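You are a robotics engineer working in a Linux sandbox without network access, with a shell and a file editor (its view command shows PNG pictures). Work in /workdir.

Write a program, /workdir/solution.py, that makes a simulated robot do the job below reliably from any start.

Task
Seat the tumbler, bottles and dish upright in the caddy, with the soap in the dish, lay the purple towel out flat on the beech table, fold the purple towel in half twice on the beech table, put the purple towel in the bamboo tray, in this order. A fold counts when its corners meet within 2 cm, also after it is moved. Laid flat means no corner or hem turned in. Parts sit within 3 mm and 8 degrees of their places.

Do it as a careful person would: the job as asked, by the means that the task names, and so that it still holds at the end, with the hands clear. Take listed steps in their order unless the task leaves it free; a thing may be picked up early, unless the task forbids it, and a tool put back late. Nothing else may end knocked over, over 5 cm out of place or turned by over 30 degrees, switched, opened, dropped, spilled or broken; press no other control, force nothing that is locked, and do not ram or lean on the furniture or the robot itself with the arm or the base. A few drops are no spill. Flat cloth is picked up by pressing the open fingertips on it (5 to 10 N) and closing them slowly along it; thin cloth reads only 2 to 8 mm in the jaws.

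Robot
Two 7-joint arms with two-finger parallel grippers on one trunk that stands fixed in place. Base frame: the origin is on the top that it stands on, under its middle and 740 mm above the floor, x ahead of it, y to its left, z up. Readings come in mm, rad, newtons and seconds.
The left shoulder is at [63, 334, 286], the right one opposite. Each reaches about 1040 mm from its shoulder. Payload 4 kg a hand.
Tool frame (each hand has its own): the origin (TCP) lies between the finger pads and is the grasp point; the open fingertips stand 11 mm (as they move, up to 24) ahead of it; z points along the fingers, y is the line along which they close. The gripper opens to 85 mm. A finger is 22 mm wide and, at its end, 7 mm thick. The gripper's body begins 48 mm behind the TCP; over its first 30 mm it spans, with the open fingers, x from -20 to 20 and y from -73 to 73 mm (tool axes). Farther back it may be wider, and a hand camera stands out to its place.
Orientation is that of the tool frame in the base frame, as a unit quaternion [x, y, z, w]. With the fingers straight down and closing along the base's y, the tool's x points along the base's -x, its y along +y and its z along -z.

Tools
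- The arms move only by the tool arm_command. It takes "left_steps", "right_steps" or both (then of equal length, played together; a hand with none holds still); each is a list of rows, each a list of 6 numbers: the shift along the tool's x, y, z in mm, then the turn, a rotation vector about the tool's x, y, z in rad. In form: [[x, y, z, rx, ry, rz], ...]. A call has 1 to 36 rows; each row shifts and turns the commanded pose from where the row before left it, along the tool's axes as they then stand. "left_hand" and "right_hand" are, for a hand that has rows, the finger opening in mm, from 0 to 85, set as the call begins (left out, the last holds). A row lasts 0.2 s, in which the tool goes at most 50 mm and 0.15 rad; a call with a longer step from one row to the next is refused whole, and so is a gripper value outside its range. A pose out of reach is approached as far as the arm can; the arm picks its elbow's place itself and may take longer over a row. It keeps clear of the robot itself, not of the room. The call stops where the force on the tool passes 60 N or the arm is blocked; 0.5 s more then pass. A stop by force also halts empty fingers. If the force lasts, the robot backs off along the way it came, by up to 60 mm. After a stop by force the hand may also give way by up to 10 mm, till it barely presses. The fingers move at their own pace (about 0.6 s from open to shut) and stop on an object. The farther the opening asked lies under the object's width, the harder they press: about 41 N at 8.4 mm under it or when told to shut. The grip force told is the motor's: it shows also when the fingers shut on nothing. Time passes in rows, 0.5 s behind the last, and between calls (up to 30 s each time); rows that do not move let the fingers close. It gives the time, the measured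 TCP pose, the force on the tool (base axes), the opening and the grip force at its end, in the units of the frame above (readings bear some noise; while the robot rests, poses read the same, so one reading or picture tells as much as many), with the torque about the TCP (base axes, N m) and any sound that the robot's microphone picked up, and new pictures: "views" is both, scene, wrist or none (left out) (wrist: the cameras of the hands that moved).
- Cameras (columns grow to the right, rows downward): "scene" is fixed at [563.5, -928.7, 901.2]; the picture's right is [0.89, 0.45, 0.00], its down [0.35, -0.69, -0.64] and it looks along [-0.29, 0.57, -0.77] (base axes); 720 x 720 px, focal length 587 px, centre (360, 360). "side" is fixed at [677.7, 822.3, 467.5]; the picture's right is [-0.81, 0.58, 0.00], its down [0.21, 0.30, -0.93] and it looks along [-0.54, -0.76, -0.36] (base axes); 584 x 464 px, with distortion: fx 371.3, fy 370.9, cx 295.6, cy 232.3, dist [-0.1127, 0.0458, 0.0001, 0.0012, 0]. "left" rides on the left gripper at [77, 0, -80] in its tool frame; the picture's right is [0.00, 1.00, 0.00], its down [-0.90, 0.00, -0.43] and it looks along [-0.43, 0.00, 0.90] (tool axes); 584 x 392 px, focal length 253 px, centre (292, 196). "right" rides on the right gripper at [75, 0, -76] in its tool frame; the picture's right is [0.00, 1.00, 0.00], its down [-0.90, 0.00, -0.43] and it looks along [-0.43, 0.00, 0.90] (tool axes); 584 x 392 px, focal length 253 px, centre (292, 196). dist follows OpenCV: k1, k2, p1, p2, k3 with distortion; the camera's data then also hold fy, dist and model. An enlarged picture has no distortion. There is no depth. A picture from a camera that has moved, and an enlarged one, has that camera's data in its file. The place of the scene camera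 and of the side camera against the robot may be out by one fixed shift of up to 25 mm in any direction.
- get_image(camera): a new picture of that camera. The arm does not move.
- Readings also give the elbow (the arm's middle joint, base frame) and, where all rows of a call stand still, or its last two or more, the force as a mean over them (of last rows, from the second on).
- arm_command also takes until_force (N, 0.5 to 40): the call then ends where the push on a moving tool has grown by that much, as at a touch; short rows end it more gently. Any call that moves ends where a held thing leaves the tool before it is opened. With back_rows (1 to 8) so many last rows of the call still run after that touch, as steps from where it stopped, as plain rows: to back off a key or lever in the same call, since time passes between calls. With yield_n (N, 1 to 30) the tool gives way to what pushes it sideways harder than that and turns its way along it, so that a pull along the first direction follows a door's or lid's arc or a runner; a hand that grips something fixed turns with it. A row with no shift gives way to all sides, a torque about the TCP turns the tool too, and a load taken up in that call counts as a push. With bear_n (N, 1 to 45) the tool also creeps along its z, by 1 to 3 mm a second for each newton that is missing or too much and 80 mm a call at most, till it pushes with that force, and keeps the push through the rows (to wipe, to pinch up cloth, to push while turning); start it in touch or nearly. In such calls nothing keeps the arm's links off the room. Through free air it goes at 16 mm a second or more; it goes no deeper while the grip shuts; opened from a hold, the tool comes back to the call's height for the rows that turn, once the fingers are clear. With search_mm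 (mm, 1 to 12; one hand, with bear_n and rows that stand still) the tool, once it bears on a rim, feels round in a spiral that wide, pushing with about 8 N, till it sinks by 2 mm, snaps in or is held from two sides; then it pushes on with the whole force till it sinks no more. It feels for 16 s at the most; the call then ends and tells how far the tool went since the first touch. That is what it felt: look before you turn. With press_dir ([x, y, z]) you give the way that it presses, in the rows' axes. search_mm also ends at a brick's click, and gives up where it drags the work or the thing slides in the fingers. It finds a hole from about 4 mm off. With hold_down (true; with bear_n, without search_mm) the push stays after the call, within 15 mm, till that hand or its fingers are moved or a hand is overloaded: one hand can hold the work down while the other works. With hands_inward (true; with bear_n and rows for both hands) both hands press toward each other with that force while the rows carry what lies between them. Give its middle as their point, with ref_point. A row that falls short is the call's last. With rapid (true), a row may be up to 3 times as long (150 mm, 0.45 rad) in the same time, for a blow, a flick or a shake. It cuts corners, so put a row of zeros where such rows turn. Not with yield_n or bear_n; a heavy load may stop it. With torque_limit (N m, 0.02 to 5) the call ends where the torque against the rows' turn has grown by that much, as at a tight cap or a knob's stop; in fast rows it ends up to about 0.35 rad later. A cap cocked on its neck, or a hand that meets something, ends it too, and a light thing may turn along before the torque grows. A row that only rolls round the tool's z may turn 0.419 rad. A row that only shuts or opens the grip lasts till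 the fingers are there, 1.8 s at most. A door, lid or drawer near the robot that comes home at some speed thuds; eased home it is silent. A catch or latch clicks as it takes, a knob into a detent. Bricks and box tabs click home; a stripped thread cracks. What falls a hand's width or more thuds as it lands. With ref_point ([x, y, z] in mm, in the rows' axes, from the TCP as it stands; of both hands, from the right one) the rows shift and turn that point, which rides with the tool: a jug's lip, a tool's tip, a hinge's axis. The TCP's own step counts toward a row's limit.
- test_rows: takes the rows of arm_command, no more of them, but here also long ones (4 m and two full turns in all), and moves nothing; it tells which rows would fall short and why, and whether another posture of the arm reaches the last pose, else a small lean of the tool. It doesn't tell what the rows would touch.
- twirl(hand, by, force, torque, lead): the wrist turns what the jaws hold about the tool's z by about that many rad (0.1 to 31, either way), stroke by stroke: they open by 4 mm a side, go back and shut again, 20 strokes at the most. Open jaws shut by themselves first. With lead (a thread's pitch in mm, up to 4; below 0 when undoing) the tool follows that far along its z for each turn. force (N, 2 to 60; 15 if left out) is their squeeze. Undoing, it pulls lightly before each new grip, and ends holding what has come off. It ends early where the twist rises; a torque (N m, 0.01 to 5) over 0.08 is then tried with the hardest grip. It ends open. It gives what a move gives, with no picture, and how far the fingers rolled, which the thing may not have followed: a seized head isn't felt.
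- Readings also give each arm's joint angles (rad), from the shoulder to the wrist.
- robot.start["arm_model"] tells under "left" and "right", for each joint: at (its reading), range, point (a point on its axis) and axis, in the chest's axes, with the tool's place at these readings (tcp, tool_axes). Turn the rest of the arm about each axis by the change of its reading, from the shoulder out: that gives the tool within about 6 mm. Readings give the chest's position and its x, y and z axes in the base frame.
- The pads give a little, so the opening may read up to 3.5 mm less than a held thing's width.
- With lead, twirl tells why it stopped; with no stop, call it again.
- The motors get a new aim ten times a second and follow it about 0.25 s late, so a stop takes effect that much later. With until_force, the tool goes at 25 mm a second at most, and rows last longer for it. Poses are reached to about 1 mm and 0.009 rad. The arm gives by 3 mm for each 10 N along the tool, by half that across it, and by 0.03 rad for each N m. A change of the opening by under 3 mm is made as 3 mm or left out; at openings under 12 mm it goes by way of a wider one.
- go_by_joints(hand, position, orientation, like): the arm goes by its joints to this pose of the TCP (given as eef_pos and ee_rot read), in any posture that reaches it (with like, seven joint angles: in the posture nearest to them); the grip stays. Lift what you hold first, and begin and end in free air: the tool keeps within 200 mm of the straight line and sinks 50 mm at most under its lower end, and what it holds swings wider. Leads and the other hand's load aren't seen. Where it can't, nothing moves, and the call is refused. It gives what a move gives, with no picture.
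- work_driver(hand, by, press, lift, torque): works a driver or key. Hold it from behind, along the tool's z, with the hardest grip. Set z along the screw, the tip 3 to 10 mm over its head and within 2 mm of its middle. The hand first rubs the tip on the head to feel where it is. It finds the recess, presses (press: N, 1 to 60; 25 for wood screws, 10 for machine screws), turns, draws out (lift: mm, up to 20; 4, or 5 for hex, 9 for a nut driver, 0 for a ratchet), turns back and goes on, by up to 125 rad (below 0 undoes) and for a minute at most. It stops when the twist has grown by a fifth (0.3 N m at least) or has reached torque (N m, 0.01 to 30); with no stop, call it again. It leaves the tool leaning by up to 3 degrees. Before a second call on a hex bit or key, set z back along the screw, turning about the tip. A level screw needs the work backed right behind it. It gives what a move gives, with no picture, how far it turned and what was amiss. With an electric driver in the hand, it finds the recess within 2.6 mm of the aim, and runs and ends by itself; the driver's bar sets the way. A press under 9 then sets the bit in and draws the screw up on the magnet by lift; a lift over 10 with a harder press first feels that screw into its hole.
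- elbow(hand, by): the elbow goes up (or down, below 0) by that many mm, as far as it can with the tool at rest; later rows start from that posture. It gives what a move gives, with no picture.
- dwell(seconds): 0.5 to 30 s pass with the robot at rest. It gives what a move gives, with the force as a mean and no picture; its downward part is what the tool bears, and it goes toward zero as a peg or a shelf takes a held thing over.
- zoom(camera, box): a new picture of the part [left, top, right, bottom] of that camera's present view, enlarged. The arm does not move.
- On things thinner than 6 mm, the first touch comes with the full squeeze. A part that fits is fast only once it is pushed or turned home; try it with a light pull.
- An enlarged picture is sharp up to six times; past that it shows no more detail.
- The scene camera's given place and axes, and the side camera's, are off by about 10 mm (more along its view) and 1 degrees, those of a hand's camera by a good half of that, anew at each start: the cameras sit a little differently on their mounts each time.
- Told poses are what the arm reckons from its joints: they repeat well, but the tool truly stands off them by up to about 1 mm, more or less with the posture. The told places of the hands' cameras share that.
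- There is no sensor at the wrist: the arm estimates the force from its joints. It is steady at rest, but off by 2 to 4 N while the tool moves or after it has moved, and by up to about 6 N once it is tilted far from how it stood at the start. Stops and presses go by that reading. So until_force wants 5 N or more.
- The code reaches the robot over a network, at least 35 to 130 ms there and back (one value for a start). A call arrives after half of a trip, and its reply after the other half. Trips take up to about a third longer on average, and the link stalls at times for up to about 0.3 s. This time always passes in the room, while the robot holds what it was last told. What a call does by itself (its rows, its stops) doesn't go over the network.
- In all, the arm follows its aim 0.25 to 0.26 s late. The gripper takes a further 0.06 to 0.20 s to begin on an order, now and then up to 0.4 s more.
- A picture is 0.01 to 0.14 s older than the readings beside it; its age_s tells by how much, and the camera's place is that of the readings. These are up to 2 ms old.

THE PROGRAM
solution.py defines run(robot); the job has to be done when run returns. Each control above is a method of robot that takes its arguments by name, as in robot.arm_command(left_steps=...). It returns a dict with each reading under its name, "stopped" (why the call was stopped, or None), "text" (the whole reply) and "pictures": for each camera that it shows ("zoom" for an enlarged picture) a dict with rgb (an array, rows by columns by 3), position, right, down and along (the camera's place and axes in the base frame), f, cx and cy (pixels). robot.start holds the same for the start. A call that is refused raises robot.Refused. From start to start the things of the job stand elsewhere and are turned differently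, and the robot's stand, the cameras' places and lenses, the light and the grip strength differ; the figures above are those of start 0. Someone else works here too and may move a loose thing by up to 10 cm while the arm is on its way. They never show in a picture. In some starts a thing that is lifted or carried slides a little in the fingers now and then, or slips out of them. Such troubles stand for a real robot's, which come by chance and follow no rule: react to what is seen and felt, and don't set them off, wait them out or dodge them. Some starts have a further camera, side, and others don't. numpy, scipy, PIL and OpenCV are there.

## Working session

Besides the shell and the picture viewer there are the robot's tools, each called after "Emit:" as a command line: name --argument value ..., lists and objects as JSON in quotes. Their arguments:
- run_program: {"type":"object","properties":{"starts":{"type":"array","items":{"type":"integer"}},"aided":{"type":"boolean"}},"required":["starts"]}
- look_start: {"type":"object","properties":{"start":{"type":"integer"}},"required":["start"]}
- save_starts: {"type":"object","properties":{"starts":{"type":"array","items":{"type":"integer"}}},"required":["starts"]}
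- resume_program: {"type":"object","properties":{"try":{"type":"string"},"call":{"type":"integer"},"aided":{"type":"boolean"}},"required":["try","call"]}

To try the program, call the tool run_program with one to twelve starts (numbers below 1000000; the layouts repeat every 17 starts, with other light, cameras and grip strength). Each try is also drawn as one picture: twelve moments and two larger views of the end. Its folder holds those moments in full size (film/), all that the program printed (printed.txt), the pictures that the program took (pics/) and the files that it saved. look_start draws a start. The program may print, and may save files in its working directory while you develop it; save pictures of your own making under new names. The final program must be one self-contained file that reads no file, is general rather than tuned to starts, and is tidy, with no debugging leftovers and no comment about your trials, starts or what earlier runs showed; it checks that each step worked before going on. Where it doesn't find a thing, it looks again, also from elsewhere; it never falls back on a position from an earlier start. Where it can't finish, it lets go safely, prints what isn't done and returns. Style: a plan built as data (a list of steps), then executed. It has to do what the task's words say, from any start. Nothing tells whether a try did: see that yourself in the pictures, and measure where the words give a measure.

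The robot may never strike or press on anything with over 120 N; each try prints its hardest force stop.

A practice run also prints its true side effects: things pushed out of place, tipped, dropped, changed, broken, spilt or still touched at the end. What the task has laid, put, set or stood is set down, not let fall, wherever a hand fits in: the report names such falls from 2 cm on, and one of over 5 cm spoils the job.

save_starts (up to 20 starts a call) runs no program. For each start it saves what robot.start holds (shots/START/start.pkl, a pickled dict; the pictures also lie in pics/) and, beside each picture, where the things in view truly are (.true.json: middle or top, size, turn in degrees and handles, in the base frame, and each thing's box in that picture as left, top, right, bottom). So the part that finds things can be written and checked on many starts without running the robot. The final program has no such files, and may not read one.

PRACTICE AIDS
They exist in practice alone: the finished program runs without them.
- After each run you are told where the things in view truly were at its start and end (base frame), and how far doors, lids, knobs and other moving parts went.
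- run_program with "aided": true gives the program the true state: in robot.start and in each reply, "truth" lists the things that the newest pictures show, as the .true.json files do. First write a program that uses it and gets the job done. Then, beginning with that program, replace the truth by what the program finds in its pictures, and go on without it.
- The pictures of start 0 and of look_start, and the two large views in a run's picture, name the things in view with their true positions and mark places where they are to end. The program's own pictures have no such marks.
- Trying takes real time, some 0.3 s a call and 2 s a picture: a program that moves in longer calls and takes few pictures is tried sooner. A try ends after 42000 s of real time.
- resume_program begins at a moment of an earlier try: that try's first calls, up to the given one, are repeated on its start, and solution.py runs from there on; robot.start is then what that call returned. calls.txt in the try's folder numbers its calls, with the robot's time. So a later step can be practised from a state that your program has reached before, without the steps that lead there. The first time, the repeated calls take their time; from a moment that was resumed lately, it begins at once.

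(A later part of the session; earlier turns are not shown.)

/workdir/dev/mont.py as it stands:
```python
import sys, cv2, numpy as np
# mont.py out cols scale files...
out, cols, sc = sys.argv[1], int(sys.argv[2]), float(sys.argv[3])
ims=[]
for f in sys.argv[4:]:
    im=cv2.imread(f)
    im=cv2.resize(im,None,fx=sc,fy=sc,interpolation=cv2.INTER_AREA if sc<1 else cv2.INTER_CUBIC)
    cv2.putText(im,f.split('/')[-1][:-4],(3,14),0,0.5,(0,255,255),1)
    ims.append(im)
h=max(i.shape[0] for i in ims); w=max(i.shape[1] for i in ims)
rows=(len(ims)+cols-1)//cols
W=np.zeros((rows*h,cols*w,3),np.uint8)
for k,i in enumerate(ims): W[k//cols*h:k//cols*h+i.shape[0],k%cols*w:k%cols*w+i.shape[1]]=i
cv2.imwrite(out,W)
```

Emit:
run_program --starts '[0,1,2,3,4,5]' --aided true

```text
start 0: the program ran to its end; ended at 134 s after 52 calls; force stops 0; side effects: none; picture: runs/008_start0/film.png
truly, at the start (base frame, mm): bamboo caddy middle [273.0, -367.0, 22.0], turned -72.0 degrees; teal tumbler middle [206.0, -563.0, 50.0], turned -65.0 degrees; travel bottle middle [280.0, -485.0, 47.0], turned 92.0 degrees; travel bottle middle [292.0, -544.0, 47.0], turned 147.0 degrees; travel bottle middle [409.0, -617.0, 15.0], turned -173.0 degrees; china soap dish middle [474.0, -509.0, 15.0], turned 9.0 degrees; pink guest soap middle [357.0, -483.0, 20.0], turned 92.0 degrees; purple towel middle [302.0, -131.0, 22.0], its own corners [[408.0, -120.0, 3.0], [247.0, -200.0, 3.0], [180.0, -143.0, 14.0], [431.0, -62.0, 5.0]], 25% lying open; beech table top [180.0, -105.0, 0.0], turned 90.0 degrees; towel tray top [390.0, 270.0, 6.0], turned 80.0 degrees
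truly, at the end (base frame, mm): bamboo caddy middle [273.0, -367.0, 22.0], turned -72.0 degrees; teal tumbler middle [206.0, -563.0, 50.0], turned -65.0 degrees; travel bottle middle [280.0, -485.0, 47.0], turned 92.0 degrees; travel bottle middle [292.0, -544.0, 47.0], turned 147.0 degrees; travel bottle middle [409.0, -617.0, 15.0], turned -173.0 degrees; china soap dish middle [474.0, -509.0, 15.0], turned 9.0 degrees; pink guest soap middle [357.0, -483.0, 20.0], turned 92.0 degrees; purple towel middle [348.0, -23.0, 38.0], its own corners [[386.0, -93.0, 6.0], [417.0, -32.0, 11.0], [396.0, 17.0, 3.0], [394.0, -31.0, 3.0]], 17% lying open; beech table top [180.0, -105.0, 0.0], turned 90.0 degrees; towel tray top [390.0, 270.0, 6.0], turned 80.0 degrees; grey parts board middle [331.0, -464.0, 3.0], turned 92.0 degrees; bamboo tray middle [390.0, 270.0, 18.0], turned 80.0 degrees
trouble the left hand holds no cloth
trouble no clean corner came out
trouble the towel is not in view
not flat

start 1: the program ran to its end; ended at 134 s after 52 calls; force stops 0; side effects: none; picture: runs/008_start1/film.png
truly, at the start (base frame, mm): bamboo caddy middle [273.0, -390.0, 22.0], turned -100.0 degrees; teal tumbler middle [225.0, -599.0, 47.0], turned 7.0 degrees; travel bottle middle [302.0, -490.0, 47.0], turned 90.0 degrees; travel bottle middle [388.0, -548.0, 47.0], turned 101.0 degrees; travel bottle middle [498.0, -631.0, 15.0], turned -6.0 degrees; china soap dish middle [471.0, -516.0, 15.0], turned 90.0 degrees; pink guest soap middle [379.0, -491.0, 20.0], turned 90.0 degrees; purple towel middle [302.0, -131.0, 22.0], its own corners [[408.0, -120.0, 3.0], [247.0, -200.0, 3.0], [180.0, -142.0, 14.0], [431.0, -62.0, 5.0]], 25%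 lying open; beech table top [180.0, -105.0, 0.0], turned 90.0 degrees; towel tray top [395.0, 253.0, 6.0], turned 91.0 degrees; grey parts board middle [354.0, -470.0, 3.0], turned 90.0 degrees
truly, at the end (base frame, mm): bamboo caddy middle [273.0, -390.0, 22.0], turned -100.0 degrees; teal tumbler middle [225.0, -599.0, 47.0], turned 7.0 degrees; travel bottle middle [302.0, -490.0, 47.0], turned 90.0 degrees; travel bottle middle [388.0, -548.0, 47.0], turned 101.0 degrees; travel bottle middle [498.0, -631.0, 15.0], turned -6.0 degrees; china soap dish middle [471.0, -516.0, 15.0], turned 90.0 degrees; pink guest soap middle [379.0, -491.0, 20.0], turned 90.0 degrees; purple towel middle [341.0, -58.0, 29.0], its own corners [[406.0, -82.0, 35.0], [399.0, -35.0, 2.0], [348.0, -65.0, 2.0], [335.0, -100.0, 25.0]], 18% lying open; beech table top [180.0, -105.0, 0.0], turned 90.0 degrees; towel tray top [395.0, 253.0, 6.0], turned 91.0 degrees; grey parts board middle [354.0, -470.0, 3.0], turned 90.0 degrees; bamboo tray middle [395.0, 253.0, 18.0], turned 91.0 degrees; green parts board middle [230.0, -105.0, -180.0], turned 90.0 degrees; black seat seal middle [320.0, 80.0, -184.0], turned 90.0 degrees; black seat seal middle [320.0, -290.0, -184.0], turned 90.0 degrees; red ceramic valve middle [320.0, 145.0, -166.0], turned 90.0 degrees
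trouble the left hand holds no cloth
trouble no clean corner came out
trouble no clean corner came out
not flat

start 2: the program ran to its end; ended at 151 s after 60 calls; force stops 0; side effects: none; picture: runs/008_start2/film.png
truly, at the start (base frame, mm): bamboo caddy middle [384.0, -378.0, 22.0], turned 85.0 degrees; teal tumbler middle [220.0, -476.0, 50.0], turned 62.0 degrees; travel bottle middle [325.0, -457.0, 47.0], turned 85.0 degrees; travel bottle middle [421.0, -540.0, 47.0], turned -1.0 degrees; travel bottle middle [367.0, -536.0, 47.0], turned -9.0 degrees; china soap dish middle [525.0, -496.0, 15.0], turned 113.0 degrees; pink guest soap middle [402.0, -464.0, 20.0], turned 85.0 degrees; purple towel middle [302.0, -131.0, 22.0], its own corners [[408.0, -120.0, 3.0], [247.0, -200.0, 3.0], [180.0, -143.0, 14.0], [431.0, -62.0, 5.0]], 25% lying open; beech table top [180.0, -105.0, 0.0], turned 90.0 degrees; towel tray top [380.0, 256.0, 6.0], turned 88.0 degrees; grey parts board middle [378.0, -442.0, 3.0], turned 85.0 degrees; bamboo tray middle [380.0, 256.0, 18.0], turned 88.0 degrees
truly, at the end (base frame, mm): bamboo caddy middle [384.0, -378.0, 22.0], turned 85.0 degrees; teal tumbler middle [220.0, -476.0, 50.0], turned 62.0 degrees; travel bottle middle [325.0, -457.0, 47.0], turned 85.0 degrees; travel bottle middle [421.0, -540.0, 47.0], turned -1.0 degrees; travel bottle middle [367.0, -536.0, 47.0], turned -9.0 degrees; china soap dish middle [525.0, -496.0, 15.0], turned 113.0 degrees; pink guest soap middle [402.0, -464.0, 20.0], turned 85.0 degrees; purple towel middle [374.0, -38.0, 32.0], its own corners [[298.0, -10.0, 10.0], [377.0, -80.0, 22.0], [415.0, -89.0, 8.0], [420.0, -88.0, 3.0]], 17% lying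 open; beech table top [180.0, -105.0, 0.0], turned 90.0 degrees; towel tray top [380.0, 256.0, 6.0], turned 88.0 degrees; grey parts board middle [378.0, -442.0, 3.0], turned 85.0 degrees; bamboo tray middle [380.0, 256.0, 18.0], turned 88.0 degrees; green parts board middle [230.0, -105.0, -180.0], turned 90.0 degrees
trouble no corner lies next to the held one
trouble the towel is not in view
trouble the towel is not in view
not flat

start 3: the program ran to its end; ended at 171 s after 72 calls; force stops 0; side effects: none; picture: runs/008_start3/film.png
truly, at the start (base frame, mm): bamboo caddy middle [319.0, -377.0, 22.0], turned 66.0 degrees; teal tumbler middle [243.0, -520.0, 50.0], turned 90.0 degrees; travel bottle middle [244.0, -629.0, 15.0], turned 175.0 degrees; travel bottle middle [322.0, -598.0, 41.0], turned 22.0 degrees; travel bottle middle [313.0, -526.0, 47.0], turned -18.0 degrees; china soap dish middle [413.0, -574.0, 15.0], turned 148.0 degrees; pink guest soap middle [529.0, -596.0, 16.0], turned -77.0 degrees; purple towel middle [302.0, -131.0, 22.0], its own corners [[408.0, -120.0, 3.0], [247.0, -200.0, 3.0], [180.0, -143.0, 14.0], [431.0, -62.0, 5.0]], 25% lying open; beech table top [180.0, -105.0, 0.0], turned 90.0 degrees; towel tray top [399.0, 254.0, 6.0], turned 91.0 degrees; boot dryer key middle [-136.0, -840.0, 190.0], slid to -0.0 (shut 0.0, open 4.0); grey parts board middle [368.0, -474.0, 3.0], turned 90.0 degrees; bamboo tray middle [399.0, 254.0, 18.0], turned 91.0 degrees
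truly, at the end (base frame, mm): bamboo caddy middle [319.0, -377.0, 22.0], turned 66.0 degrees; teal tumbler middle [243.0, -520.0, 50.0], turned 90.0 degrees; travel bottle middle [244.0, -629.0, 15.0], turned 175.0 degrees; travel bottle middle [322.0, -598.0, 41.0], turned 22.0 degrees; travel bottle middle [313.0, -526.0, 47.0], turned -18.0 degrees; china soap dish middle [413.0, -574.0, 15.0], turned 148.0 degrees; pink guest soap middle [529.0, -596.0, 16.0], turned -77.0 degrees; purple towel middle [395.0, -92.0, 30.0], its own corners [[352.0, -19.0, 83.0], [319.0, -80.0, 7.0], [428.0, -70.0, 3.0], [365.0, -119.0, 10.0]], 20% lying open; beech table top [180.0, -105.0, 0.0], turned 90.0 degrees; towel tray top [399.0, 254.0, 6.0], turned 91.0 degrees; grey parts board middle [368.0, -474.0, 3.0], turned 90.0 degrees; bamboo tray middle [399.0, 254.0, 18.0], turned 91.0 degrees
truly, parts that move: boot dryer key slides from 0 (shut) to 4 (open) mm: -0 at the start, -0 to -0 on the way, -0 at the end
trouble no corner lies next to the held one
trouble the towel is not in view
trouble the towel is not in view
not flat

start 4: the program ran to its end; ended at 113 s after 42 calls; force stops 0; side effects: none; picture: runs/008_start4/film.png
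truly, at the start (base frame, mm): bamboo caddy middle [351.0, -465.0, 22.0], turned 88.0 degrees; teal tumbler middle [221.0, -568.0, 50.0], turned 88.0 degrees; travel bottle middle [398.0, -678.0, 41.0], turned -75.0 degrees; travel bottle middle [373.0, -626.0, 47.0], turned 178.0 degrees; travel bottle middle [349.0, -544.0, 47.0], turned 53.0 degrees; china soap dish middle [510.0, -590.0, 14.0], turned 12.0 degrees; pink guest soap middle [87.0, -694.0, 14.0], turned -4.0 degrees; purple towel middle [302.0, -231.0, 22.0], its own corners [[408.0, -220.0, 3.0], [247.0, -300.0, 3.0], [180.0, -243.0, 14.0], [431.0, -162.0, 5.0]], 25% lying open; beech table top [180.0, -205.0, 0.0], turned 90.0 degrees; towel tray top [400.0, 165.0, 6.0], turned 92.0 degrees; bamboo tray middle [400.0, 165.0, 18.0], turned 92.0 degrees; grey parts board middle [348.0, -529.0, 3.0], turned 88.0 degrees; boot dryer key middle [-136.0, -940.0, 190.0], slid to -0.0 (shut 0.0, open 4.0)
truly, at the end (base frame, mm): bamboo caddy middle [351.0, -465.0, 22.0], turned 88.0 degrees; teal tumbler middle [221.0, -568.0, 50.0], turned 88.0 degrees; travel bottle middle [398.0, -678.0, 41.0], turned -75.0 degrees; travel bottle middle [373.0, -626.0, 47.0], turned 178.0 degrees; travel bottle middle [349.0, -544.0, 47.0], turned 53.0 degrees; china soap dish middle [510.0, -590.0, 14.0], turned 12.0 degrees; pink guest soap middle [87.0, -694.0, 14.0], turned -4.0 degrees; purple towel middle [354.0, -145.0, 37.0], its own corners [[319.0, -131.0, 3.0], [344.0, -53.0, 3.0], [421.0, -132.0, 14.0], [380.0, -183.0, 2.0]], 15% lying open; beech table top [180.0, -205.0, 0.0], turned 90.0 degrees; towel tray top [400.0, 165.0, 6.0], turned 92.0 degrees; grey parts board middle [348.0, -529.0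, 3.0], turned 88.0 degrees; bamboo tray middle [400.0, 165.0, 18.0], turned 92.0 degrees; green parts board middle [230.0, -205.0, -180.0], turned 90.0 degrees
truly, parts that move: boot dryer key slides from 0 (shut) to 4 (open) mm: -0 at the start, -0 to -0 on the way, -0 at the end
trouble the towel is not in view
trouble no clean corner came out
trouble the towel is not in view
not flat

start 5: the program ran to its end; ended at 110 s after 42 calls; force stops 0; side effects: none; picture: runs/008_start5/film.png
truly, at the start (base frame, mm): bamboo caddy middle [277.0, -403.0, 22.0], turned 101.0 degrees; teal tumbler middle [189.0, -601.0, 48.0], turned -87.0 degrees; travel bottle middle [277.0, -512.0, 47.0], turned 110.0 degrees; travel bottle middle [311.0, -570.0, 47.0], turned 101.0 degrees; travel bottle middle [498.0, -469.0, 47.0], turned -6.0 degrees; china soap dish middle [471.0, -573.0, 14.0], turned -66.0 degrees; pink guest soap middle [374.0, -494.0, 20.0], turned 101.0 degrees; purple towel middle [302.0, -131.0, 22.0], its own corners [[408.0, -120.0, 3.0], [247.0, -200.0, 3.0], [180.0, -143.0, 14.0], [431.0, -62.0, 5.0]], 25% lying open; beech table top [180.0, -105.0, 0.0], turned 90.0 degrees; towel tray top [402.0, 273.0, 6.0], turned 94.0 degrees; grey parts board middle [345.0, -480.0, 3.0], turned 101.0 degrees; bamboo tray middle [402.0, 273.0, 18.0], turned 94.0 degrees
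truly, at the end (base frame, mm): bamboo caddy middle [277.0, -403.0, 22.0], turned 101.0 degrees; teal tumbler middle [189.0, -601.0, 48.0], turned -87.0 degrees; travel bottle middle [277.0, -512.0, 47.0], turned 110.0 degrees; travel bottle middle [311.0, -570.0, 47.0], turned 101.0 degrees; travel bottle middle [498.0, -469.0, 47.0], turned -6.0 degrees; china soap dish middle [471.0, -573.0, 14.0], turned -66.0 degrees; pink guest soap middle [374.0, -494.0, 20.0], turned 101.0 degrees; purple towel middle [347.0, -35.0, 35.0], its own corners [[404.0, -129.0, 3.0], [333.0, -57.0, 7.0], [334.0, -67.0, 2.0], [377.0, 32.0, 30.0]], 15% lying open; beech table top [180.0, -105.0, 0.0], turned 90.0 degrees; towel tray top [402.0, 273.0, 6.0], turned 94.0 degrees; grey parts board middle [345.0, -480.0, 3.0], turned 101.0 degrees; bamboo tray middle [402.0, 273.0, 18.0], turned 94.0 degrees
trouble the towel is not in view
trouble the towel is not in view
trouble the towel is not in view
not flat
```

```bash
cd /workdir; for s in 0 3 5; do echo == $s; cut -c1-170 runs/008_start$s/log.txt | head -$([ $s = 3 ] && echo 48 || echo 22); done
```

```text
== 0
001_survey_look t8 L[380, 260, 330]w85.1F3 R[320, -70, 340]w85.1F3 ([[408,-120,3],[247,-200,3],[180,-143,14],[431,-62,5]],0.25)  
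002_survey_look PIC right
003_flatten_take_corner t10 L[380, 259, 300]w85.1F2 R[378, -403, 330]w85.1F3 ([[408,-120,3],[247,-200,3],[180,-143,14],[431,-62,5]],0.25)  
004_take_corner_pinch t13 L[412, -100, 34]w65.1F1 ([[414,-124,3],[247,-200,3],[180,-143,14],[432,-62,5]],0.25)  
005_take_corner_pinch t16 L[413, -102, 30]w8.1F7 ([[416,-105,1],[247,-200,3],[181,-143,14],[432,-99,2]],0.23)  
006_flatten_take_corner t24 L[390, 78, 337]w6.4F3 ([[384,52,291],[371,-78,3],[378,-32,8],[388,62,288]],0.21)  
007_flatten_take_corner t26 L[389, 227, 218]w6.4F3 ([[382,201,171],[370,-77,3],[378,-31,8],[387,211,169]],0.34)  
008_take_corner_look t29 R[390, -186, 261]w85.1F1 ([[382,200,172],[370,-77,3],[378,-31,8],[387,210,169]],0.34)  
009_take_corner_look PIC right
010_take_corner_pinch t32 R[385, -48, 24]w60.5F3 ([[382,200,172],[369,-77,3],[378,-31,8],[387,210,169]],0.34)  
011_take_corner_pinch t35 R[386, -46, 27]w3.9F7 ([[381,200,172],[379,-82,5],[380,-30,19],[387,210,169]],0.31)  
012_flatten_take_corner t37 R[385, -47, 256]w3.7F3 ([[368,197,180],[375,-78,223],[387,-6,239],[388,211,169]],0.27)  
013_flatten_take_corner t38 L[389, 226, 218]w85.1F2 ([[432,256,29],[376,-78,222],[396,-2,222],[418,312,51]],0.32)  
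014_flatten_stretch_diagonal t40 L[380, 261, 330]w85.1F4 ([[433,255,30],[376,-78,222],[396,-2,222],[419,312,52]],0.32)  
015_flatten_stretch_diagonal t46 R[390, -267, 271]w3.7F2 ([[368,-129,3],[391,-300,237],[416,-270,7],[360,25,3]],0.25)  
016_stretch_diagonal_look t49 L[390, 16, 260]w85.1F3 ([[368,-129,3],[391,-299,238],[414,-270,7],[360,25,3]],0.25)  
017_stretch_diagonal_look PIC left
018_stretch_diagonal_pinch t52 L[357, -20, 28]w60.5F0 ([[368,-129,3],[391,-300,238],[414,-270,7],[360,25,3]],0.25)  
019_stretch_diagonal_pinch t57 L[358, -21, 28]w2.1F8 ([[368,-129,3],[391,-300,238],[414,-270,7],[362,28,3]],0.24)  
TROUBLE the left hand holds no cloth
020_flatten PIC scene
021_flatten_put_down t61 L[378, 259, 325]w85.1F2 ([[368,-129,3],[391,-300,238],[414,-270,7],[357,31,3]],0.25)  
== 3
001_survey_look t8 L[380, 264, 331]w85.2F3 R[321, -70, 339]w85.2F0 ([[408,-120,3],[247,-200,3],[180,-143,14],[431,-62,5]],0.25)  
002_survey_look PIC right
003_flatten_take_corner t10 L[380, 264, 300]w85.2F2 R[379, -397, 329]w85.2F1 ([[408,-120,3],[247,-200,3],[180,-143,14],[431,-62,5]],0.25)  
004_take_corner_pinch t14 L[223, -178, 34]w65.2F2 ([[408,-120,3],[247,-200,3],[174,-146,7],[431,-62,5]],0.26)  
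005_take_corner_pinch t19 L[223, -178, 35]w8.5F8 ([[410,-119,3],[258,-209,3],[191,-168,3],[434,-59,5]],0.26)  
006_flatten_take_corner t27 L[395, 156, 274]w7.5F3 ([[404,-170,6],[364,75,122],[386,142,223],[370,-51,3]],0.27)  
007_flatten_take_corner t28 L[395, 231, 215]w7.5F2 ([[391,-154,5],[365,134,77],[385,215,165],[368,-36,3]],0.34)  
008_take_corner_look t30 R[389, -178, 260]w85.2F2 ([[390,-154,5],[365,134,77],[385,215,165],[368,-36,3]],0.34)  
009_take_corner_look PIC right
010_take_corner_pinch t32 R[379, -122, 25]w60.5F0 ([[393,-153,4],[365,134,77],[385,215,165],[368,-36,3]],0.34)  
011_take_corner_pinch t35 R[381, -122, 27]w4.8F7 ([[392,-153,28],[364,128,84],[384,215,166],[361,-39,3]],0.31)  
012_flatten_take_corner t36 R[380, -122, 257]w4.8F0 ([[391,-153,257],[347,117,141],[384,213,170],[332,-117,88]],0.27)  
013_flatten_take_corner t38 L[395, 231, 215]w85.2F2 ([[392,-153,257],[349,65,47],[327,273,9],[314,-148,104]],0.31)  
014_flatten_stretch_diagonal t39 L[380, 263, 331]w85.2F1 ([[392,-153,257],[349,65,47],[327,273,9],[313,-136,100]],0.31)  
015_flatten_stretch_diagonal t46 R[390, -264, 271]w4.5F1 ([[387,-296,271],[474,-84,3],[394,28,44],[332,-266,107]],0.2)  
016_stretch_diagonal_look t48 L[390, 23, 260]w85.2F3 ([[387,-296,271],[474,-84,3],[394,28,44],[336,-262,105]],0.2)  
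017_stretch_diagonal_look PIC left
018_stretch_diagonal_pinch t51 L[398, -5, 28]w60.0F3 ([[387,-296,271],[474,-85,3],[402,27,39],[336,-265,105]],0.2)  
019_stretch_diagonal_pinch t53 L[399, -7, 30]w10.8F8 ([[387,-296,271],[477,-88,3],[388,10,36],[335,-266,106]],0.18)  
020_flatten_stretch_diagonal t55 L[400, -6, 126]w10.5F2 ([[387,-296,271],[477,-73,3],[381,11,123],[341,-284,108]],0.19)  
021_flatten_take_next_corner t60 L[260, 251, 86]w10.5F4 R[261, -208, 86]w4.5F3 ([[257,-239,86],[413,189,17],[240,266,84],[412,-60,3]],0.36)  
022_take_next_corner_release t61 L[260, 251, 86]w85.2F2 ([[256,-241,86],[404,176,33],[217,257,3],[424,-75,3]],0.44)  
023_take_next_corner_release t63 L[262, 250, 195]w85.2F3 ([[256,-241,86],[404,176,33],[217,257,3],[424,-75,3]],0.44)  
024_take_next_corner_look t64 L[400, 23, 300]w85.2F2 ([[256,-240,86],[404,176,33],[217,257,3],[424,-75,3]],0.44)  
025_take_next_corner_look PIC left
SEAM (array([341.3,  44.8]), array([-0.6,  0.8])) 0.0044
SEAM (array([341.3,  44.8]), array([-0.5, -0.9])) 0.0833
026_flatten_stretch_diagonal t67 L[381, 263, 329]w85.2F2 ([[256,-241,86],[404,176,33],[217,257,3],[424,-75,3]],0.44)  
027_flatten_stretch_diagonal t75 R[389, -265, 271]w4.5F2 ([[385,-296,270],[417,-119,3],[429,102,20],[398,-327,29]],0.3)  
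028_stretch_diagonal_look t77 L[389, 22, 261]w85.2F2 ([[386,-296,270],[417,-119,3],[429,102,20],[406,-324,28]],0.29)  
029_stretch_diagonal_look PIC left
030_stretch_diagonal_pinch t80 L[437, 67, 28]w60.5F2 ([[386,-296,270],[417,-119,3],[429,102,20],[407,-324,28]],0.3)  
031_stretch_diagonal_pinch t82 L[438, 67, 27]w6.8F9 ([[386,-296,270],[417,-117,3],[429,99,18],[408,-320,27]],0.27)  
032_flatten_stretch_diagonal t84 L[437, 67, 126]w6.8F2 ([[386,-296,270],[419,-85,3],[428,100,117],[400,-305,21]],0.26)  
033_flatten_take_next_corner t90 L[518, 250, 87]w6.8F1 R[519, -210, 85]w4.5F2 ([[516,-241,85],[318,157,40],[508,283,78],[319,-127,10]],0.48)  
034_take_next_corner_release t91 L[518, 250, 87]w85.2F1 ([[516,-241,85],[318,156,40],[497,290,17],[319,-127,10]],0.49)  
035_take_next_corner_release t93 L[518, 251, 197]w85.2F2 ([[516,-241,85],[318,156,40],[497,290,17],[319,-127,10]],0.49)  
036_take_next_corner_look t95 L[380, 20, 299]w85.2F2 ([[516,-241,85],[318,156,40],[497,290,17],[319,-127,10]],0.49)  
037_take_next_corner_look PIC left
TROUBLE no corner lies next to the held one
038_flatten PIC scene
039_flatten_put_down t98 L[380, 263, 330]w85.2F2 ([[516,-241,85],[318,156,40],[497,290,17],[319,-127,10]],0.49)  
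040_flatten_put_down t104 R[359, -66, 91]w4.5F1 ([[356,-98,90],[264,-6,3],[458,130,14],[416,-67,32]],0.22)  
041_put_down_release t105 R[359, -66, 91]w85.2F2 ([[350,-107,71],[264,-6,3],[458,130,14],[416,-68,31]],0.22)  
042_put_down_release t106 R[360, -66, 201]w85.2F1 ([[350,-107,71],[264,-6,3],[458,130,14],[416,-68,31]],0.22)  
043_survey_look t108 L[380, 264, 330]w85.2F2 R[320, -69, 340]w85.2F2 ([[350,-107,71],[264,-6,3],[458,130,14],[416,-68,31]],0.22)  
044_survey_look PIC right
045_survey_look t110 L[380, 263, 331]w85.2F2 R[392, -18, 420]w85.2F2 ([[350,-107,71],[264,-6,3],[458,130,14],[416,-68,31]],0.22)  
== 5
001_survey_look t8 L[380, 242, 330]w85.2F4 R[320, -70, 340]w85.2F3 ([[408,-120,3],[247,-200,3],[180,-143,14],[431,-62,5]],0.25)  
002_survey_look PIC right
003_flatten_take_corner t11 L[380, 242, 300]w85.2F4 R[381, -417, 331]w85.2F1 ([[408,-120,3],[247,-200,3],[180,-143,14],[431,-62,5]],0.25)  
004_take_corner_pinch t14 L[360, -186, 33]w65.3F4 ([[414,-126,3],[247,-200,3],[180,-143,13],[432,-62,4]],0.26)  
005_take_corner_pinch t17 L[361, -188, 31]w10.4F9 ([[406,-149,3],[248,-201,3],[183,-145,12],[432,-62,4]],0.24)  
006_flatten_take_corner t25 L[389, 159, 271]w8.8F4 ([[412,163,183],[453,85,3],[405,-40,3],[411,231,62]],0.25)  
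007_flatten_take_corner t26 L[389, 244, 216]w8.8F4 ([[414,247,128],[455,83,3],[386,-34,4],[423,311,9]],0.29)  
008_take_corner_look t29 R[390, -170, 261]w85.2F3 ([[414,246,128],[455,83,3],[386,-34,4],[425,307,9]],0.29)  
009_take_corner_look PIC right
TROUBLE the towel is not in view
010_flatten PIC scene
011_flatten_put_down t32 R[380, -415, 330]w85.2F3 ([[414,247,128],[455,83,3],[386,-34,4],[425,307,9]],0.29)  
012_flatten_put_down t37 L[359, -88, 92]w8.8F4 ([[380,-86,38],[430,-44,3],[373,-69,2],[400,2,22]],0.13)  
013_put_down_release t39 L[358, -88, 91]w84.8F3 ([[387,-88,38],[430,-44,3],[373,-69,3],[400,2,21]],0.14)  
014_put_down_release t40 L[358, -87, 202]w84.8F2 ([[413,-103,29],[430,-44,3],[373,-69,3],[404,7,30]],0.2)  
015_survey_look t43 L[381, 240, 329]w84.8F3 R[320, -73, 342]w85.2F2 ([[414,-103,29],[430,-44,3],[373,-69,3],[404,7,31]],0.2)  
016_survey_look PIC right
017_flatten_take_corner t46 L[381, 242, 300]w84.8F2 R[380, -418, 330]w85.2F2 ([[414,-103,29],[430,-44,3],[373,-69,3],[404,7,31]],0.2)  
018_take_corner_pinch t49 L[446, -63, 33]w65.3F3 ([[415,-99,16],[429,-45,2],[373,-69,3],[400,11,14]],0.2)  
019_take_corner_pinch t51 L[448, -63, 34]w13.3F11 ([[414,-98,19],[424,-63,1],[371,-72,3],[412,-10,11]],0.17)  
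020_flatten_take_corner t59 L[390, -15, 379]w10.0F3 ([[352,-25,183],[368,23,84],[387,38,80],[440,-25,350]],0.09)  
021_flatten_take_corner t62 L[388, 242, 216]w10.0F4 ([[312,221,31],[354,129,17],[382,125,14],[437,232,185]],0.18)  
```

```bash
cd /workdir; grep -h -B1 -A3 'next_corner_look PIC' runs/008_start2/log.txt | cut -c1-150; ls runs/008_start2/*look.png; python dev/mont.py /tmp/m.png 3 1 runs/008_start3/{025,037,017,029}*.png runs/008_start2/025*.png runs/008_start0/009*.png runs/008_start0/017*.png runs/008_start1/009*.png runs/008_start2/009*.png
```

```text
024_take_next_corner_look t69 L[399, -24, 300]w85.1F2 ([[264,-299,82],[462,116,9],[238,248,14],[409,-155,3]],0.5)  
025_take_next_corner_look PIC left
TROUBLE no corner lies next to the held one
026_flatten PIC scene
027_flatten_put_down t72 L[381, 240, 330]w85.1F2 ([[264,-299,82],[462,116,9],[238,248,14],[409,-155,3]],0.5)  
runs/008_start2/002_survey_look.png
runs/008_start2/009_take_corner_look.png
runs/008_start2/017_stretch_diagonal_look.png
runs/008_start2/025_take_next_corner_look.png
runs/008_start2/032_survey_look.png
runs/008_start2/034_survey_look.png
runs/008_start2/041_take_corner_look.png
runs/008_start2/048_survey_look.png
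runs/008_start2/055_take_corner_look.png
```

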